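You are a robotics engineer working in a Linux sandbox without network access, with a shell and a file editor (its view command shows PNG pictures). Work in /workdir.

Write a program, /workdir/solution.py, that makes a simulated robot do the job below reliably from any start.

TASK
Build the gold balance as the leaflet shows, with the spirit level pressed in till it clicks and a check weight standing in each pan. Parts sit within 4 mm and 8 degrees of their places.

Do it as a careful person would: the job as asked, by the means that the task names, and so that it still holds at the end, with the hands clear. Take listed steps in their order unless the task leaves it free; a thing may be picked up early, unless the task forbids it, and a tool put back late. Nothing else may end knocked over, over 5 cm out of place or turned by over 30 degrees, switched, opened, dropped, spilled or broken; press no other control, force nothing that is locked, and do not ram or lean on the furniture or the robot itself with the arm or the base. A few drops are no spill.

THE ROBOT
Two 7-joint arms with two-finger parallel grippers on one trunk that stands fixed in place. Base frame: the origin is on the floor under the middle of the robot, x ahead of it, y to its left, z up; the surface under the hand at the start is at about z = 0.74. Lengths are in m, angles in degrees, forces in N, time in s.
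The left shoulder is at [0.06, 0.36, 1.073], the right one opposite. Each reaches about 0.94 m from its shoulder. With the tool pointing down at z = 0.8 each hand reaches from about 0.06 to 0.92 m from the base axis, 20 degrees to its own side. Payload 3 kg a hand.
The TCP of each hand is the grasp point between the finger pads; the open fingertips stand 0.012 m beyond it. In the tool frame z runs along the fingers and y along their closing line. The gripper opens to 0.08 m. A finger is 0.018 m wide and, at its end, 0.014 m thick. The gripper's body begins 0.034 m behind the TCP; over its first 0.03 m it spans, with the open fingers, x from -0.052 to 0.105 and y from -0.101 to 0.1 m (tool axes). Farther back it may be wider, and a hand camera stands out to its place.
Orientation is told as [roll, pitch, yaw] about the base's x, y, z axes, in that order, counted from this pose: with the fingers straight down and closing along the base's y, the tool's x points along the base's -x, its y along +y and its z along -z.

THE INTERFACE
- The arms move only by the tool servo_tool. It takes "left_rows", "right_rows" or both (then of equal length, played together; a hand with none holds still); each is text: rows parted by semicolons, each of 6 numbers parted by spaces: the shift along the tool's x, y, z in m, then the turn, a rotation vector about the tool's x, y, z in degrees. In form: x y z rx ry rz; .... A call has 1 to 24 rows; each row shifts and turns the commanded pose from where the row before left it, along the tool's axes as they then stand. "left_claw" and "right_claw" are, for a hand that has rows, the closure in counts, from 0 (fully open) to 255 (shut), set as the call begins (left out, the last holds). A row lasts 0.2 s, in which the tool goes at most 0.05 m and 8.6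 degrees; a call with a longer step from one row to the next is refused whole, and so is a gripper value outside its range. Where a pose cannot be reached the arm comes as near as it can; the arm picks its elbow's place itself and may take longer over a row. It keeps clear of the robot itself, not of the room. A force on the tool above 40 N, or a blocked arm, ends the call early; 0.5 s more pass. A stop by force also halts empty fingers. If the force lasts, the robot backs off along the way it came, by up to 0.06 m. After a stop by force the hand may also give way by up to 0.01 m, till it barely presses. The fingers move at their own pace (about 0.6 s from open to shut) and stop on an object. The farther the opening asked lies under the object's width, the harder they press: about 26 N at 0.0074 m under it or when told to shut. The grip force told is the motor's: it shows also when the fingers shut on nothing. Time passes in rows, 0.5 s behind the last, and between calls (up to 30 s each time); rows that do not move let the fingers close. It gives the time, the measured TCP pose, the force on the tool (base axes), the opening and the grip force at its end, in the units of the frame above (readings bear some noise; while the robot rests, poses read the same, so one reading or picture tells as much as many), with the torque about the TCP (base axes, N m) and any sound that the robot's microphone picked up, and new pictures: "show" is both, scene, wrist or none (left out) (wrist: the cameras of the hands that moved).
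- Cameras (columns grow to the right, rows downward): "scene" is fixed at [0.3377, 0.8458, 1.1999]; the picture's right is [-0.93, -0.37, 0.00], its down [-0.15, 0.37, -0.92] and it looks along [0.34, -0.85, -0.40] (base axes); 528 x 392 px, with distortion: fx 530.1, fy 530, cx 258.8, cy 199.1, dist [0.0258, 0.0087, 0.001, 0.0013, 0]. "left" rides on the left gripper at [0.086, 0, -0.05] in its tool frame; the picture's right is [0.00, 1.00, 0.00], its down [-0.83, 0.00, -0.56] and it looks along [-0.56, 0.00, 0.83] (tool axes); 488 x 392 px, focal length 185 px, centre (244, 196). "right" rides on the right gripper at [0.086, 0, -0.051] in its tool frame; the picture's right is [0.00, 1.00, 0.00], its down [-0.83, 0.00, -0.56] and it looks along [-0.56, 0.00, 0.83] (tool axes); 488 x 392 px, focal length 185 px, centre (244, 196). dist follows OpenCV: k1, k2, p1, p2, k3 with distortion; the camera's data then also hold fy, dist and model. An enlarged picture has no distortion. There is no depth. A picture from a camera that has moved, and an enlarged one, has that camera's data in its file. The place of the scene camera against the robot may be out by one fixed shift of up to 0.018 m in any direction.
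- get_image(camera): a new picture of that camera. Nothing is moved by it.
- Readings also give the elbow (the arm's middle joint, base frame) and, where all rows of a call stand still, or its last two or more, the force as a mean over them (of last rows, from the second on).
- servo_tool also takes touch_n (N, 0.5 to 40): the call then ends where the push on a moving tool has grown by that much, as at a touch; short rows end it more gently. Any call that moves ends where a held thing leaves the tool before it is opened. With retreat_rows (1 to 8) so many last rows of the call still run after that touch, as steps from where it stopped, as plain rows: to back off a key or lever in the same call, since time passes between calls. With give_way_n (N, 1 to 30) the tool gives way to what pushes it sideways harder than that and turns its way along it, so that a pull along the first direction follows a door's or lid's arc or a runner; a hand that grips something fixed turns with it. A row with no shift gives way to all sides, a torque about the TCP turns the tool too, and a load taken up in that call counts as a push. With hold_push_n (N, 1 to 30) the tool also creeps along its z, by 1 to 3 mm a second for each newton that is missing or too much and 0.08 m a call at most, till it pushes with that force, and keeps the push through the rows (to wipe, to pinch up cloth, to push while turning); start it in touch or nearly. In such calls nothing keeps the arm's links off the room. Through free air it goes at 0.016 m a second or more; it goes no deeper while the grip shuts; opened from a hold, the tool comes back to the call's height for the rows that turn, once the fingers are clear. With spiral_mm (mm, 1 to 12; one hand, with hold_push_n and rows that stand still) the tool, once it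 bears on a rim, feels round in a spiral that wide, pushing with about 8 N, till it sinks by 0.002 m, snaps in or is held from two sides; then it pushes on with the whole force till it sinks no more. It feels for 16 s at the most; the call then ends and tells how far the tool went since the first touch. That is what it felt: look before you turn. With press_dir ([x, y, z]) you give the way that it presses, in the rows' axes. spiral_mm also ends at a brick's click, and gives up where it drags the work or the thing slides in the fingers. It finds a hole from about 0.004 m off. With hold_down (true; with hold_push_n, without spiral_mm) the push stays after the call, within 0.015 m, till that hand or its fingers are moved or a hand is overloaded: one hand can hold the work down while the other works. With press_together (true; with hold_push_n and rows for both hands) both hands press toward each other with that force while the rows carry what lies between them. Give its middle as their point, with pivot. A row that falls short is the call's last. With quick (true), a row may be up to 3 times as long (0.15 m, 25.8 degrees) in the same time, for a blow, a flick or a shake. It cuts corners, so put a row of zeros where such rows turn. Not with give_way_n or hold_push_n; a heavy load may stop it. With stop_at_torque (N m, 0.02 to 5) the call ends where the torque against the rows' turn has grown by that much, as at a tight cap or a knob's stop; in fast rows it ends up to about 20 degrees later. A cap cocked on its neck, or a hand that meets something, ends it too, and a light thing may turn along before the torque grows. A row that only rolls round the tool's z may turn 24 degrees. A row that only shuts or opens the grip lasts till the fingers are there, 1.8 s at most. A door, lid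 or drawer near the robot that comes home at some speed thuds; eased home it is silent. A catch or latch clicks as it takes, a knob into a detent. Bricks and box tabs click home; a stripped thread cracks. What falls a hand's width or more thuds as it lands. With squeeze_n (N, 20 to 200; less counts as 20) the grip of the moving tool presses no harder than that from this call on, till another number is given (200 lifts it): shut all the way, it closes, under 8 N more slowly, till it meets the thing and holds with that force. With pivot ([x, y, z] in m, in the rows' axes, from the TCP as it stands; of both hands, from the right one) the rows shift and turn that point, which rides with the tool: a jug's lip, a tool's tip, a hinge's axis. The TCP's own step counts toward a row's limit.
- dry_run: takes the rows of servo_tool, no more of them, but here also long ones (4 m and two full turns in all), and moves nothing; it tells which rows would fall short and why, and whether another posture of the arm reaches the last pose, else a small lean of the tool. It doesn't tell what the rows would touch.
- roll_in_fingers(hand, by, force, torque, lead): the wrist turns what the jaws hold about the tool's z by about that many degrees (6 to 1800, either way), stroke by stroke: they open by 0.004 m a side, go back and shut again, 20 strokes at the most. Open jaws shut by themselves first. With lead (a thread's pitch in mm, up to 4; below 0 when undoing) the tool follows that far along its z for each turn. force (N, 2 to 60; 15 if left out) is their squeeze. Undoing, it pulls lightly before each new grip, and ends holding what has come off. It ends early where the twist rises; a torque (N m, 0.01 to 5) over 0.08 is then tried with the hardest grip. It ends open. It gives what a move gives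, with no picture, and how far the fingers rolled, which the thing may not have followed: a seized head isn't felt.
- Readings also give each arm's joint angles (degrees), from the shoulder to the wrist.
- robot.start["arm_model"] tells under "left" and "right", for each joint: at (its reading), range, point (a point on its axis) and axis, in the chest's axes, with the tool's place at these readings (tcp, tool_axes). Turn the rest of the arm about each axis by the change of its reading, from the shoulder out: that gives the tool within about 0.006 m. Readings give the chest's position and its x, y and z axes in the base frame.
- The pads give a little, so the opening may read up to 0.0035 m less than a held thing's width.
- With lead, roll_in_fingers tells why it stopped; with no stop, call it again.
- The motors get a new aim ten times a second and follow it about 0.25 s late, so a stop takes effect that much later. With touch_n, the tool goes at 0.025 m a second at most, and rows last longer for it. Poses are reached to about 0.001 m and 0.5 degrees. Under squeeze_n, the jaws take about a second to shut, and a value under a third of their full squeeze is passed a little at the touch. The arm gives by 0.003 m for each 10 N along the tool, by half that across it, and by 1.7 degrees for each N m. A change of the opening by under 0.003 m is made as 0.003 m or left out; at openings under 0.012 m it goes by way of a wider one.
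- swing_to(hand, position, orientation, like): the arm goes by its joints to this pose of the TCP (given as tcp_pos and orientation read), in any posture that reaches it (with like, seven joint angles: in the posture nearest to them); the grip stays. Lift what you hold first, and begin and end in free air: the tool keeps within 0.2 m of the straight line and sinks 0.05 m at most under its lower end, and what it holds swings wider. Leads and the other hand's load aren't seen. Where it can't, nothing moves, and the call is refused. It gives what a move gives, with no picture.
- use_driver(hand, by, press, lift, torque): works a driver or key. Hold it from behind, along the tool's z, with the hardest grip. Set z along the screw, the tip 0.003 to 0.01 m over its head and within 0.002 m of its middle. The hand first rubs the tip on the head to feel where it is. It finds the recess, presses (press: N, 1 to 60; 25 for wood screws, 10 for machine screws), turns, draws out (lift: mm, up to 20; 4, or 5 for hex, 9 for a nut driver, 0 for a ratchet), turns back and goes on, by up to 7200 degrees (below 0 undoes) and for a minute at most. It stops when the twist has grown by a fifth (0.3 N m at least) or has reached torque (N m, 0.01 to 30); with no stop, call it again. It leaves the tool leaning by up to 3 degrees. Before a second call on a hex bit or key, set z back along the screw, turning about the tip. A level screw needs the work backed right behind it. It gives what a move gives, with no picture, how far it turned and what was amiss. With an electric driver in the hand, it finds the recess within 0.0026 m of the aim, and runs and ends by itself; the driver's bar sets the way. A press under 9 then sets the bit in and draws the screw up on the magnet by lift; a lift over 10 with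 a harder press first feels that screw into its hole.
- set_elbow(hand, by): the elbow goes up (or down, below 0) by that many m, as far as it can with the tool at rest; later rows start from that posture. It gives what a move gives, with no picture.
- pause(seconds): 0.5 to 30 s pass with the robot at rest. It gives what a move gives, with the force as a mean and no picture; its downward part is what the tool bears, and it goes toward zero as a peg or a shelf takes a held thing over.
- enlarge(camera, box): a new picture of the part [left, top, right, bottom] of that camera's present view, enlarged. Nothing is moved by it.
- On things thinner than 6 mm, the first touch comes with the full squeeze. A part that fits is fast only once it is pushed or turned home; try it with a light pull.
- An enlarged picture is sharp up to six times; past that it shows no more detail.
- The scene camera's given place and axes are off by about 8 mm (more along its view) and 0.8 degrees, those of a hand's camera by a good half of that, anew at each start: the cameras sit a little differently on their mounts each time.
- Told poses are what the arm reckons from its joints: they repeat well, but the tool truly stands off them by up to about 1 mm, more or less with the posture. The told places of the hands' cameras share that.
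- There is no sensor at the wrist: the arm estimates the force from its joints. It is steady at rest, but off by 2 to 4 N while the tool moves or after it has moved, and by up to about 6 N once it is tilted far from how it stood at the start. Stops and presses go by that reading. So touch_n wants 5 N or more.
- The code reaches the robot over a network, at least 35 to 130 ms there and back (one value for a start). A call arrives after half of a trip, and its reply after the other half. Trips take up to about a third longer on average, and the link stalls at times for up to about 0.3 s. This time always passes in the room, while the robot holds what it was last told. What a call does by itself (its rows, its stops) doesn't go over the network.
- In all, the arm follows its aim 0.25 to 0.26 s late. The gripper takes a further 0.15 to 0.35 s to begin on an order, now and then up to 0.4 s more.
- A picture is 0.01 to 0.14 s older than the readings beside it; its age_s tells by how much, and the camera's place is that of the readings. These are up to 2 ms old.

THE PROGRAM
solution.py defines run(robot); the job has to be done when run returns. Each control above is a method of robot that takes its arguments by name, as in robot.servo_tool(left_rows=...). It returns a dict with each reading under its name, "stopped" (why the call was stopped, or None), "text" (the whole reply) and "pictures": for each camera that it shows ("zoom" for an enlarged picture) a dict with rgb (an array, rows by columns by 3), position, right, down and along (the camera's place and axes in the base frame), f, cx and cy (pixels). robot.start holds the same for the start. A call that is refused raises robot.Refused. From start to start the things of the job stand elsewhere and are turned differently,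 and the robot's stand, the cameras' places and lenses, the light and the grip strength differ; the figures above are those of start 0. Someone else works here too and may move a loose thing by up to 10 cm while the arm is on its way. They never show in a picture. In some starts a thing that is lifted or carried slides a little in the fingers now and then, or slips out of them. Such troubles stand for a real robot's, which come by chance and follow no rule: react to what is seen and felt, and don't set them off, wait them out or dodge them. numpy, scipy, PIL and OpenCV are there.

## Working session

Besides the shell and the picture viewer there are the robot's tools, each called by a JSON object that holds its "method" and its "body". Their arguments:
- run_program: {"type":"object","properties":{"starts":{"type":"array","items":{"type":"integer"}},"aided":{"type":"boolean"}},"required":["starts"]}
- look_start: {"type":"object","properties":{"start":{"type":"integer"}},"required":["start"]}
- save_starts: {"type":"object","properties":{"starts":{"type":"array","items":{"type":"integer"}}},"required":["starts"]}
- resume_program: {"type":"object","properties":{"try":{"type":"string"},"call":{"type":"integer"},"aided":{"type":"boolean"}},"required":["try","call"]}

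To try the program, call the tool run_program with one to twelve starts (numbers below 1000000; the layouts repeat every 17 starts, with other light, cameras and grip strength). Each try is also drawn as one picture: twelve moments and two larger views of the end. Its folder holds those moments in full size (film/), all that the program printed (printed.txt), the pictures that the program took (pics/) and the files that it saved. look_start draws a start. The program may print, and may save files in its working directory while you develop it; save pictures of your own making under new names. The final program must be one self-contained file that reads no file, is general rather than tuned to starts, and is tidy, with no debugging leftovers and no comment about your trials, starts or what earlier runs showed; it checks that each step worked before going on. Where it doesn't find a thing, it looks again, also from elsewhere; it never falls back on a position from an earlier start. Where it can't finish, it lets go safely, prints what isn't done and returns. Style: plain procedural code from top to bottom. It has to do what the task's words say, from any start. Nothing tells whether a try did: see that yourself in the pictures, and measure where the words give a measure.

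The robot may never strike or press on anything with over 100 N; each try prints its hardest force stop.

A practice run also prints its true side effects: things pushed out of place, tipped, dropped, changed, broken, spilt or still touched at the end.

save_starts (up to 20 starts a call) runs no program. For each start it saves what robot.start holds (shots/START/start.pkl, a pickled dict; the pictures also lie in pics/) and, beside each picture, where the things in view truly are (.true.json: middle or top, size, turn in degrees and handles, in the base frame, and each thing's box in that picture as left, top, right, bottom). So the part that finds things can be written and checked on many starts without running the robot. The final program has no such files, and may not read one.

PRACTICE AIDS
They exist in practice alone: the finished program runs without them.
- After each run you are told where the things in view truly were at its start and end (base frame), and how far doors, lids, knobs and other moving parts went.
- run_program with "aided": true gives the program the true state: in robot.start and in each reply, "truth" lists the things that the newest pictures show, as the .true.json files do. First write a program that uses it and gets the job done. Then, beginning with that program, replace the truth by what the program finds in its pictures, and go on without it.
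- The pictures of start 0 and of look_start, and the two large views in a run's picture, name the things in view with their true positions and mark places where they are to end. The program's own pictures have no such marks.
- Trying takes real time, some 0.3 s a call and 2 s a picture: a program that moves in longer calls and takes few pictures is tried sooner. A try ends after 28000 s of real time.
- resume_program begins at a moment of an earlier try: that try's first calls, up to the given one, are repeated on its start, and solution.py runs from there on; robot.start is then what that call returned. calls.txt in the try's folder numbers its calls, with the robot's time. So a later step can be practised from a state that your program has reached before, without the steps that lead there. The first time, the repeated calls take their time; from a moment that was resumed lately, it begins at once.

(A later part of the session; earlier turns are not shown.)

```bash
cd /workdir; cat runs/010_start3/log.txt | cut -c1-300
```

```text
calib left 0.77 0.00 0.78 <[2.47 -3.3 5.0] [-0.08 0.29 0.12]> <[678.9 -37.8 772.9] [-0.00 -0.00 0.20]> 8
calib right 0.77 0.00 0.72 <[-2.34 0.95 1.68] [0.30 0.46 -0.11]> <[679.1 -37.0 773.2] [0.00 -0.00 -0.03]> 9
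found@38 pan45(628,-422,t23) pan44(703,-380,t9) bea22(506,-319,t0) poi66(604,222,t0) pla16(604,152,t0) pil26(797,-81,t1) pos33(746,377,t90) pos27(487,68,t1) lev43(533,202,t2) col36(726,269,t2) col40(500,-25,t1) car21(780,-198,t11) car20(777,-241,t11) wei20(470,-102,t1) wei25(511,-88,t6)
STEP spirit level 94.1
located@38 left level level 0.88 [532.7 202.9 756.6] err[0.65 0.91 0.58] tilt 0/0
off seat spirit level 265.8 -19.2 0.18
plan left final 0.97 w 16.0 grip [-0.00 -0.00 17.4] lean0 tw10 -> lean0 tw-3
pregrasp level 0.07 [-0.19 -0.05 -0.01]
located@42 left level level -0.11 [531.9 202.7 756.4] err[-35.1 -80.3 0.42] tilt 6/0
found@69 pan42(629,-422,t21) pan44(704,-380,t2) bea22(506,-319,t0) poi60(604,222,t0) pla13(742,377,t86) pil25(798,-82,t1) pos23(486,68,t1) pos10(817,-87,t95) lev38(568,284,t2) col43(500,-25,t2) col37(727,269,t3) car24(778,-199,t2) car13(855,-253,t80) wei21(470,-101,t0) wei30(511,-89,t1)
located@69 left level level 0.86 [567.4 283.9 756.3] err[0.36 0.92 0.30] tilt 0/0
off seat spirit level 330.9 -19.5 0.42
plan left final 0.98 w 16.0 grip [-0.02 0.01 17.4] lean0 tw-9 -> lean0 tw-5
pregrasp level 0.77 [-0.09 0.13 -0.05]
grasped 0.01 0.02 [0.19 -0.00 0.09] [-0.30 0.03 0.04]
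inhand@73 0.56 [0.81 0.05 0.10 -0.35] slid 0.72 [5.2 0.16 -2.85 7.0] prior err[3.1 -1.91 -1.75] tilt 1/8 fit err[2.54 -1.35 -1.85] tilt 1/8
parent base 0.21 [-0.55 0.09 -0.00] [-0.00 -0.00 -0.00]
  call {'touch_n': 8} | row 1 (left hand): touch
  call {'touch_n': 6} | row 1 (left hand): touch
lowered [-0.00 0.00 0.00] [-1.08 6.9 21.2] [-2.00 7.0 2.60]
  call {'hold_push_n': 9, 'spiral_mm': 4} | the left tool went since the first touch: [-0.0014, 0.0055, -0.0157] / row 2 (left hand): it sank and bears again, or is held from two sides
spiral [-1.58 12.1 5.6] [0.00 0.50 3.5]
located@74 left level level 0.36 [649.2 -47.0 781.9] err[8.2 -45.0 25.9] tilt 94/180
off seat spirit level 10.1 6.1 93.5
NO PLAN level <[642.0 -47.8 782.3] [-9.2 93.1 0.41]>
located@77 left level level 0.33 [648.2 -46.8 782.9] err[7.2 -44.8 26.9] tilt 90/180
found@104 pan12(733,386,t52) pan9(839,-89,t57) bea23(538,-514,t4) poi20(648,19,t124) pla7(686,-168,t87) pil8(769,63,t90) pos10(644,-52,t15) pos31(532,-129,t2) lev18(745,351,t88) col20(633,-7,t20) col37(542,-222,t2) car15(824,-266,t84) car12(853,-186,t114) wei22(550,-286,t2) wei19(720,-331,t28)
located@104 left level level 0.36 [744.8 350.9 747.0] err[103.8 352.9 -9.0] tilt 90/180
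off seat spirit level 400.7 -28.8 90.3
NO PLAN level <[737.5 351.4 747.1] [19.5 88.4 12.6]>
END 394.6 real 571.0 cpu 181.5
```

View /workdir/runs/010_start3/film.png

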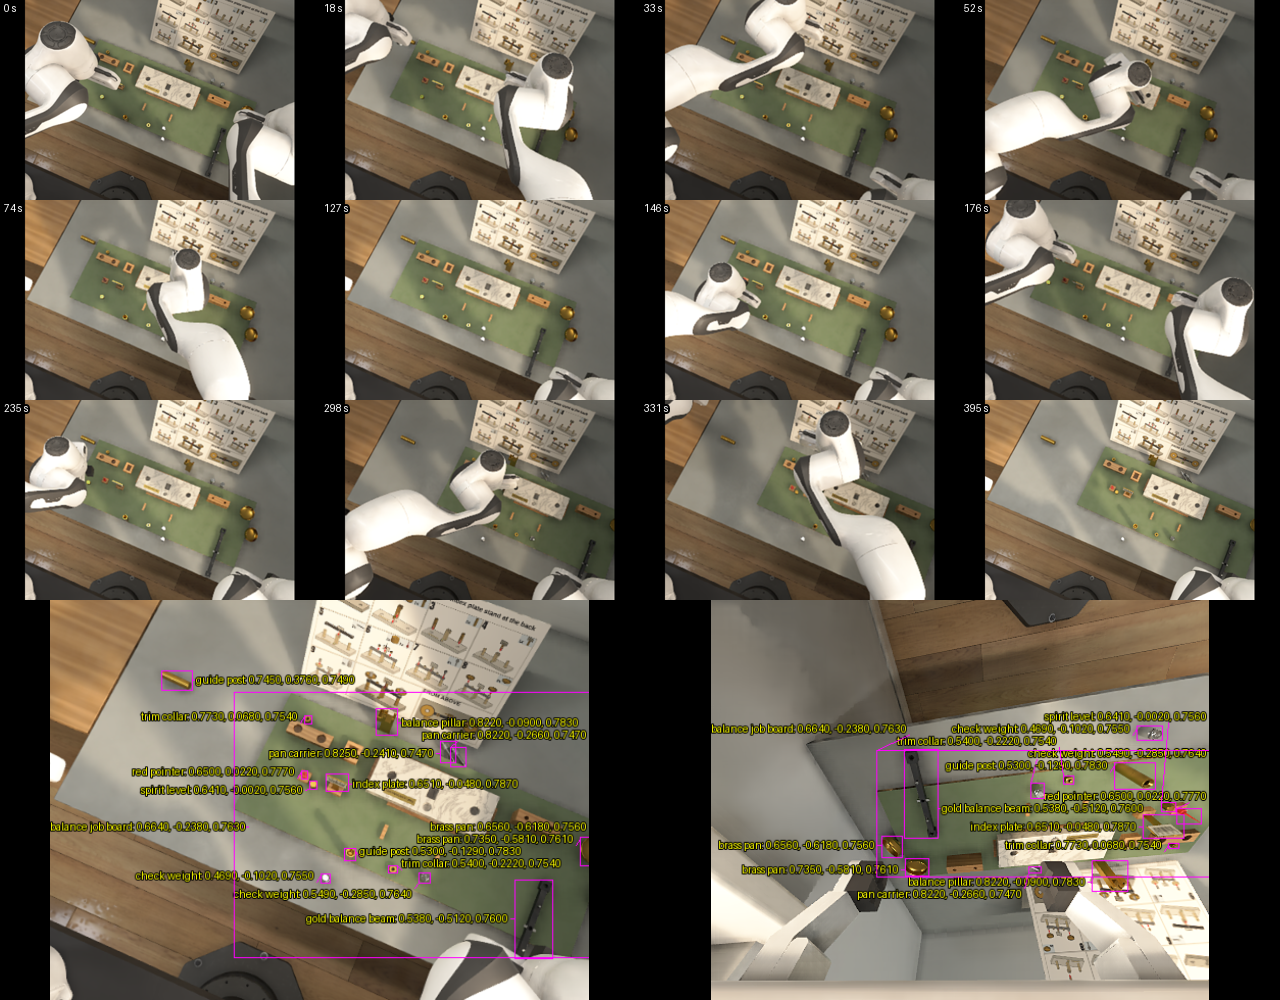

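```bash
cd /workdir && cat runs/010_start13/log.txt | cut -c1-200
```

```text
calib left 0.77 0.00 0.71 <[-4.9 -0.81 5.8] [-0.29 -0.20 0.16]> <[627.7 -37.5 773.8] [0.00 0.00 -0.09]> 10
calib right 0.77 0.00 0.73 <[-0.59 -1.41 2.33] [-0.49 0.63 -0.09]> <[628.3 -37.5 772.7] [0.00 -0.00 0.03]> 11
found@38 pan46(578,-304,t1) pan36(494,-380,t10) bea23(468,58,t2) poi71(553,223,t0) pla15(553,153,t0) pil38(686,143,t1) pos37(510,290,t1) pos36(701,328,t2) lev43(615,317,t2) col36(671,283,t7) col35(451
STEP spirit level 99.5
located@38 left level level 0.84 [615.1 316.6 756.9] err[0.12 0.61 0.93] tilt 0/0
off seat spirit level 354.6 -19.1 0.40
plan left final 2.60 w 16.0 grip [-0.29 0.30 18.5] lean7 tw-43 -> lean7 tw-10
pregrasp level 0.74 [0.01 0.03 0.00]
grasped 0.01 0.02 [-0.14 0.23 -0.74] [0.22 0.05 0.03]
inhand@42 0.77 [0.16 0.26 -0.30 -0.45] slid 0.78 [1.00 0.22 -0.90 1.07] prior err[0.26 -0.31 0.64] tilt 0/1 fit err[0.32 0.02 0.91] tilt 1/1
parent base 0.81 [0.15 -0.57 0.00] [-0.01 0.00 0.03]
  call {'touch_n': 6} | row 2 (left hand): touch
lowered [0.01 -0.27 -0.00] [-0.22 0.06 2.25] [0.20 0.00 0.60]
located@43 left level level 0.87 [594.5 -37.3 776.9] err[-0.51 0.70 0.86] tilt 2/0
off seat spirit level 0.55 0.81 1.84
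  call {'touch_n': 20} | heard: snap / row 1 (right hand): touch
pressed 20 [-0.75 0.99 -1.12]
located@46 left level level 0.90 [594.9 -37.3 775.7] err[-0.08 0.68 0.65] tilt 0/0
off seat spirit level 0.17 -0.40 0.15
STEP pillar 206.5
located@49 left pillar pillar 0.65 [686.6 143.0 791.4] err[0.60 0.96 -0.61] tilt 0/0
off seat pillar 188.0 -10.0 103.9
plan left final 1.26 w 35.8 grip [5.9 1.00 67.0] lean0 tw5 -> lean0 tw125
pregrasp pillar 0.78 [0.34 -0.24 -0.04]
grasped 0.04 0.04 [-0.06 -0.45 0.51] [0.19 -0.27 -0.13]
inhand@53 0.82 [-0.74 -0.22 -0.46 -0.28] slid 0.82 [-0.72 -0.22 -0.55 -0.29] prior err[-0.33 0.17 -1.15] tilt 0/0 fit err[-0.11 0.91 -0.69] tilt 0/0
parent base 0.84 [0.02 -0.36 -0.02] [-0.00 -0.00 -0.04]
  call {'touch_n': 6} | row 3 (left hand): touch
lowered [-0.10 0.00 0.00] [0.04 0.60 -0.52] [1.20 -0.20 -2.40]
located@54 left pillar pillar 0.71 [633.8 -37.6 800.5] err[-0.17 0.42 -0.54] tilt 0/0
off seat pillar 0.13 -0.89 0.25
STEP left post 253.2
located@57 left post post 0.74 [700.0 327.6 783.4] err[-0.05 0.56 0.35] tilt 0/0
off seat left post 282.3 -9.4 0.24
plan left final 0.16 w 18.0 grip [0.01 -0.00 37.0] lean0 tw-10 -> lean0 tw-9
pregrasp post 0.73 [0.02 0.08 -0.09]
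grasped 0.02 0.02 [-0.76 -0.74 0.26] [0.11 -0.18 -0.00]
inhand@61 0.73 [0.16 0.56 0.46 -0.09] slid 0.78 [-1.00 0.64 1.77 -0.05] prior err[-0.65 -0.07 0.76] tilt 0/0 fit err[-0.44 0.47 0.31] tilt 0/0
parent base 0.80 [-0.14 0.00 0.00] [0.00 -0.00 -0.01]
  call {'touch_n': 6} | row 3 (left hand): touch
lowered [-0.07 0.26 -0.00] [0.09 -0.14 0.14] [0.90 -1.60 0.10]
located@62 left post post 0.81 [627.5 54.6 793.1] err[-0.48 0.62 0.10] tilt 0/0
off seat left post 0.56 0.34 0.09
STEP right post 307.2
located@65 left post post 0.79 [509.1 289.6 783.0] err[0.13 0.62 -0.04] tilt 0/0
off seat right post 435.6 -9.8 0.05
plan left final 0.51 w 18.0 grip [-0.00 0.00 53.0] lean0 tw-6 -> lean0 tw-0
pregrasp post 0.75 [0.14 -0.15 -0.01]
grasped 0.02 0.02 [-0.15 0.41 -0.48] [0.15 -0.20 0.02]
inhand@69 0.75 [0.17 0.42 0.37 -0.02] slid 0.78 [-0.73 0.44 1.49 0.23] prior err[-0.43 0.26 0.15] tilt 0/0 fit err[-0.28 0.68 -0.22] tilt 0/0
parent base 0.87 [0.17 0.03 -0.00] [0.01 0.00 0.04]
  call {'touch_n': 6} | row 3 (left hand): touch
lowered [0.27 0.08 -0.00] [0.53 -0.10 0.14] [0.40 0.60 1.60]
located@70 left post post 0.81 [628.4 -129.2 793.3] err[0.43 0.84 0.29] tilt 0/0
off seat right post 0.57 0.54 0.20
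STEP index plate 359.1
located@73 left plate plate 0.86 [551.7 152.7 787.2] err[-0.35 0.71 0.16] tilt 2/2
off seat index plate 212.4 -65.2 2.14
plan left final 1.06 w 2.80 grip [0.00 -1.00 58.0] lean2 tw-67 -> lean0 tw-56
pregrasp plate 0.79 [0.20 0.20 -0.01]
grasped 0.00 0.00 [0.47 0.27 -0.57] [-0.08 0.09 0.03]
inhand@77 0.76 [-0.27 0.32 -0.22 -0.18] slid 0.79 [1.14 0.21 -2.36 -0.73] prior err[0.13 1.21 0.83] tilt 0/0 fit err[0.45 0.94 1.05] tilt 0/0
parent pillar 0.77 [0.18 -0.01 0.00] [-0.00 0.01 0.01]
  call {'touch_n': 6} | row 2 (left hand): touch
lowered [0.48 0.14 0.00] [0.26 0.21 4.1] [-0.40 -0.20 1.40]
located@78 left plate plate 0.61 [647.2 -37.5 858.0] err[-0.84 0.47 1.96] tilt 1/4
off seat index plate 1.30 5.6 3.5
STEP beam 401.1
located@81 left beam beam 0.59 [468.1 57.6 760.2] err[0.11 0.63 0.18] tilt 1/0
off seat beam 186.1 -77.6 23.6
plan left final 2.59 w 11.0 grip [0.00 55.8 16.1] lean15 tw-71 -> lean15 tw-51
pregrasp beam 0.58 [-0.15 -0.17 -0.02]
grasped 0.01 0.01 [0.17 0.49 0.54] [-0.07 0.11 -0.17]
inhand@85 0.62 [0.37 0.03 -0.20 -0.06] slid 0.72 [1.92 0.00 -3.8 2.05] prior err[-0.51 -0.15 -0.24] tilt 0/1 fit err[-0.48 0.16 0.05] tilt 0/1
parent pillar 0.66 [-0.08 -0.17 -0.00] [-0.00 0.00 -0.01]
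  call {'touch_n': 6} | row 3 (left hand): touch
lowered [0.19 0.08 0.00] [0.24 -0.41 2.95] [0.40 -0.30 0.80]
located@86 left beam beam 0.55 [628.0 -37.8 838.3] err[-0.01 0.21 0.34] tilt 0/0
off seat beam 0.20 0.57 0.14
STEP left collar 446.1
located@89 left collar collar 0.80 [671.1 282.4 754.3] err[0.09 0.37 0.32] tilt 0/0
off seat left collar 277.5 -92.1 0.30
plan left final 3.4 w 15.0 grip [-0.41 -0.10 14.6] lean7 tw10 -> lean7 tw0
pregrasp collar 0.73 [0.02 0.30 0.01]
grasped 0.01 0.01 [-0.32 0.08 0.54] [-0.10 -0.10 -0.08]
inhand@93 0.71 [0.48 0.45 0.15 -0.45] slid 0.74 [2.05 0.27 -0.96 -0.30] prior err[-0.02 -1.15 -0.06] tilt 0/2 fit err[-0.17 -0.53 -0.27] tilt 1/2
parent beam 0.80 [-0.12 -0.09 -0.01] [-0.24 0.00 -0.10]
  call {'touch_n': 6} | row 3 (left hand): touch
lowered [-0.11 -0.18 0.00] [1.35 -0.25 -0.33] [0.80 -0.70 1.00]
located@94 left collar collar 0.59 [629.1 8.3 846.0] err[0.11 0.27 -0.00] tilt 1/1
off seat left collar 1.12 -0.45 0.72
STEP right collar 491.3
located@97 left collar collar 0.82 [450.0 330.5 754.3] err[0.02 0.46 0.27] tilt 1/0
off seat right collar 450.9 -92.0 1.14
plan left final 2.32 w 15.0 grip [0.07 -0.05 14.0] lean1 tw-7 -> lean0 tw73
pregrasp collar 0.73 [-0.12 0.18 -0.02]
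grasped 0.01 0.01 [-0.68 0.20 0.12] [0.04 0.01 0.23]
inhand@101 0.82 [0.03 0.42 -0.14 0.02] slid 0.82 [0.72 0.39 -0.59 0.67] prior err[-0.49 0.01 0.44] tilt 0/1 fit err[-0.75 0.34 0.58] tilt 0/1
parent beam 0.74 [-0.08 0.22 0.02] [-0.07 0.01 -0.62]
  call {'touch_n': 6} | row 3 (left hand): touch
lowered [0.34 0.14 -0.00] [0.15 -0.09 -0.23] [0.30 -0.60 0.90]
located@102 left collar collar 0.55 [627.9 -83.2 846.5] err[-0.14 0.78 0.52] tilt 1/0
off seat right collar 0.60 0.29 0.71
STEP pointer 536.2
located@105 left pointer pointer 0.73 [553.0 222.8 777.7] err[0.03 0.84 0.71] tilt 0/0
off seat pointer 271.2 -80.6 0.18
plan left final 6.6 w 12.0 grip [-1.35 0.58 24.5] lean30 tw-8 -> lean30 tw34
pregrasp pointer 0.79 [-0.23 -0.09 -0.05]
grasped 0.01 0.01 [0.10 -0.05 0.22] [0.09 0.12 -0.08]
inhand@109 0.67 [0.50 0.66 0.10 0.16] slid 0.67 [1.12 0.61 -0.22 2.10] prior err[-0.67 -0.74 0.36] tilt 0/2 fit err[-1.05 -0.07 0.03] tilt 0/2
parent beam 0.78 [-0.67 0.11 -0.06] [0.21 0.00 0.00]
  call {'touch_n': 6} | row 3 (left hand): touch
lowered [-0.33 -0.54 0.00] [-0.26 -0.78 -0.24] [-0.50 -0.20 0.70]
located@110 left pointer pointer 0.72 [628.5 -38.1 858.1] err[0.45 0.87 0.05] tilt 0/0
off seat pointer 0.58 -0.29 0.07
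STEP left carrier 585.1
located@113 right carrier carrier 0.62 [707.0 -197.5 755.8] err[0.00 0.47 0.79] tilt 77/77
off seat left carrier 263.9 -76.8 76.7
plan right STOPOVER <[497.9 -61.9 752.1] [-61.9 61.9 73.7]> 1.92 w 18.0 grip [-8.7 1.52 40.4] lean6 tw146 -> lean10 tw51
pregrasp carrier 0.64 [0.05 0.15 0.02]
grasped 0.02 0.02 [0.64 0.38 -0.31] [0.11 -0.24 0.06]
inhand@117 0.66 [-0.26 -0.21 -0.20 -0.37] slid 0.67 [-0.58 -0.21 -0.47 1.72] prior err[0.14 -0.68 0.58] tilt 80/80 fit err[0.32 -0.43 0.82] tilt 80/80
  call {'touch_n': 6} | row 3 (right hand): touch
lowered [0.11 0.30 -0.00] [-0.04 0.20 0.35] [-1.00 0.80 0.60]
located@118 right carrier carrier 0.57 [502.1 -37.5 756.5] err[0.14 0.52 0.51] tilt 79/79
off seat left carrier 155.7 -76.0 78.8
plan right STOPOVER <[498.0 -46.9 752.1] [-61.9 61.9 73.7]> 2.39 w 18.0 grip [-8.2 1.06 40.7] lean4 tw46 -> lean9 tw50
pregrasp carrier 0.60 [0.42 0.31 0.00]
grasped 0.02 0.02 [-0.74 -0.43 0.16] [0.01 0.03 -0.07]
inhand@122 0.63 [0.52 -0.33 0.17 0.32] slid 0.65 [0.75 -0.34 -0.65 3.7] prior err[-0.70 0.98 0.57] tilt 80/81 fit err[-0.37 0.44 0.49] tilt 81/81
  call {'touch_n': 6} | row 3 (right hand): touch
lowered [-0.03 -0.02 0.00] [0.14 0.23 0.19] [-1.20 -0.50 -0.50]
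located@123 right carrier carrier 0.56 [498.7 -22.2 756.1] err[-0.34 -0.18 0.14] tilt 80/80
off seat left carrier 150.2 -76.4 79.5
plan right STOPOVER <[652.9 -228.4 752.2] [-0.01 -0.01 157.5]> 12.0 w 18.0 grip [-6.5 0.04 49.9] lean27 tw50 -> lean52 tw145
pregrasp carrier 0.57 [0.06 -0.22 0.03]
grasped 0.02 0.02 [0.02 -0.49 -0.14] [-0.28 -0.06 -0.15]
inhand@127 0.77 [0.42 -0.25 -0.23 0.14] slid 0.80 [1.44 -0.28 -1.03 -0.07] prior err[-1.09 0.42 0.83] tilt 0/0 fit err[-0.59 0.47 0.64] tilt 0/0
  call {'touch_n': 6} | row 4 (right hand): touch
lowered [0.25 0.04 0.00] [-0.23 0.74 0.43] [-2.20 -0.90 3.2]
located@128 right carrier carrier 0.58 [653.3 -227.4 777.6] err[0.34 0.64 0.65] tilt 1/0
off seat left carrier 282.8 -54.9 0.74
plan right final 1.80 w 18.0 grip [-0.00 -0.00 47.5] lean1 tw41 -> lean0 tw18
pregrasp carrier 0.62 [-0.03 0.10 0.05]
grasped 0.02 0.02 [-0.39 -0.39 0.03] [-0.10 0.02 -0.01]
inhand@132 0.66 [0.37 0.10 -0.03 -1.12] slid 0.67 [0.94 0.09 -0.52 -1.66] prior err[-0.22 -0.01 0.49] tilt 0/1 fit err[-0.51 -0.25 0.53] tilt 1/1
parent beam 0.75 [0.18 -0.21 0.00] [-0.07 0.01 -0.05]
  call {'touch_n': 6} | row 4 (right hand): touch
lowered [0.39 -0.03 0.00] [-0.12 0.84 -0.63] [-1.90 0.80 0.70]
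located@133 right carrier carrier 0.69 [628.5 55.0 831.8] err[0.50 -0.05 0.84] tilt 0/1
off seat left carrier 0.84 -0.71 0.34
STEP right carrier 755.8
located@136 right carrier carrier 0.63 [700.7 -298.8 756.4] err[-0.29 0.18 0.38] tilt 80/80
off seat right carrier 184.1 -75.7 79.8
plan right final 8.1 w 18.0 grip [-5.7 1.94 48.2] lean50 tw-58 -> lean30 tw27
pregrasp carrier 0.63 [0.54 -0.38 0.01]
grasped 0.02 0.02 [-0.13 0.18 -0.46] [0.22 0.04 -0.00]
inhand@140 0.82 [0.83 0.10 0.80 0.17] slid 0.83 [0.24 0.11 1.35 0.98] prior err[0.17 -0.03 0.86] tilt 0/0 fit err[-0.12 -0.19 -0.25] tilt 0/0
parent beam 0.81 [0.36 0.28 0.01] [-0.62 -0.00 -0.10]
  call {'touch_n': 6} | row 4 (right hand): touch
lowered [0.26 0.18 0.00] [0.85 0.56 -1.57] [0.80 -1.70 -0.70]
located@141 right carrier carrier 0.68 [629.1 -128.9 832.5] err[0.12 0.11 0.48] tilt 1/0
off seat right carrier 1.40 0.36 0.51
STEP left pan 810.0
located@144 right pan pan 0.75 [578.2 -304.4 760.8] err[0.15 0.58 -0.18] tilt 0/0
off seat left pan 363.0 -101.5 0.28
plan right final 0.64 w 58.0 grip [-0.00 0.00 21.5] lean0 tw-10 -> lean0 tw4
pregrasp pan 0.82 [-0.23 -0.15 -0.04]
grasped 0.06 0.06 [-0.21 0.51 -0.74] [-0.19 -0.16 0.29]
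inhand@148 0.70 [-0.37 0.02 0.06 -0.10] slid 0.73 [-0.90 0.01 0.44 -1.57] prior err[-0.76 -0.31 -0.02] tilt 0/0 fit err[-0.49 -0.05 -0.08] tilt 0/0
parent carrier 0.69 [-0.16 0.06 0.00] [0.00 0.00 -0.00]
lowered [-0.30 0.09 -0.00] [-0.10 0.09 -0.53] [-1.00 -2.30 5.8]
located@149 right pan pan 0.77 [627.9 55.6 862.0] err[-0.08 0.61 0.02] tilt 0/1
off seat left pan 0.83 -0.32 0.19
STEP right pan 855.6
located@152 right pan pan 0.75 [495.0 -379.5 760.8] err[-0.01 0.45 -0.24] tilt 0/0
off seat right pan 284.3 -102.2 0.10
plan right final 0.63 w 58.0 grip [-0.00 -0.00 21.5] lean0 tw4 -> lean0 tw-6
pregrasp pan 0.80 [0.15 0.02 0.08]
grasped 0.06 0.06 [0.33 -0.47 0.61] [-0.12 0.05 0.02]
inhand@156 0.75 [0.22 0.16 0.21 -0.32] slid 0.76 [-0.00 0.15 0.53 -1.19] prior err[0.48 -0.18 0.23] tilt 0/0 fit err[0.22 -0.09 0.02] tilt 1/0
parent carrier 0.75 [0.16 -0.03 0.00] [-0.00 0.00 -0.00]
  call {'touch_n': 6} | row 3 (right hand): touch
lowered [0.15 0.17 0.00] [0.40 0.08 -0.96] [-1.70 -1.50 -0.20]
located@157 right pan pan 0.77 [629.5 -128.7 863.1] err[-0.45 0.29 0.08] tilt 0/0
off seat right pan 0.60 0.11 0.22
STEP left weight 901.2
located@160 right weight weight 0.62 [554.3 -39.5 764.3] err[0.27 0.52 0.28] tilt 1/0
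off seat left weight 120.3 -110.7 0.60
plan right final 3.4 w 18.0 grip [-0.40 -0.03 28.6] lean7 tw-26 -> lean8 tw-9
pregrasp weight 0.68 [0.07 -0.21 -0.05]
grasped 0.02 0.02 [-0.41 -0.11 -0.30] [0.03 -0.06 -0.14]
inhand@164 0.80 [-0.10 0.10 -0.15 -0.51] slid 0.81 [0.15 0.11 -0.36 -1.03] prior err[0.06 -0.05 -0.36] tilt 0/1 fit err[0.08 0.08 -0.20] tilt 0/1
parent pan 0.76 [-0.05 -0.07 0.03] [0.01 -0.01 0.00]
  call {'touch_n': 6} | row 3 (right hand): touch
lowered [-0.23 -0.40 -0.00] [-0.40 -0.27 1.54] [-1.40 -1.30 1.70]
located@165 right weight weight 0.75 [627.3 55.6 876.8] err[0.27 0.65 0.75] tilt 1/1
off seat left weight 0.65 1.73 1.32
STEP right weight 944.5
located@168 right weight weight 0.52 [465.1 -147.5 763.4] err[0.12 0.45 -0.56] tilt 1/0
off seat right weight 165.5 -112.6 0.75
plan right final 1.71 w 18.0 grip [-0.00 -0.00 27.6] lean1 tw7 -> lean0 tw-10
pregrasp weight 0.65 [1.05 0.23 -0.01]
grasped 0.02 0.02 [0.31 -0.12 -0.40] [-0.14 -0.10 -0.03]
inhand@172 0.79 [-0.04 0.12 -0.18 0.33] slid 0.74 [-1.03 -0.01 0.30 4.8] prior err[1.28 0.30 -1.07] tilt 0/1 fit err[1.29 0.42 -0.89] tilt 0/1
parent pan 0.80 [-0.04 0.20 0.02] [-0.00 -0.01 -0.00]
  call {'touch_n': 6} | row 3 (right hand): touch
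lowered [-0.11 0.11 -0.00] [0.34 0.25 0.00] [-0.40 -1.80 0.70]
located@173 right weight weight 0.78 [629.0 -128.1 877.7] err[0.01 -0.07 0.68] tilt 1/0
off seat right weight 0.83 1.60 0.91
END 997.6 real 1146.5 cpu 200.0
```

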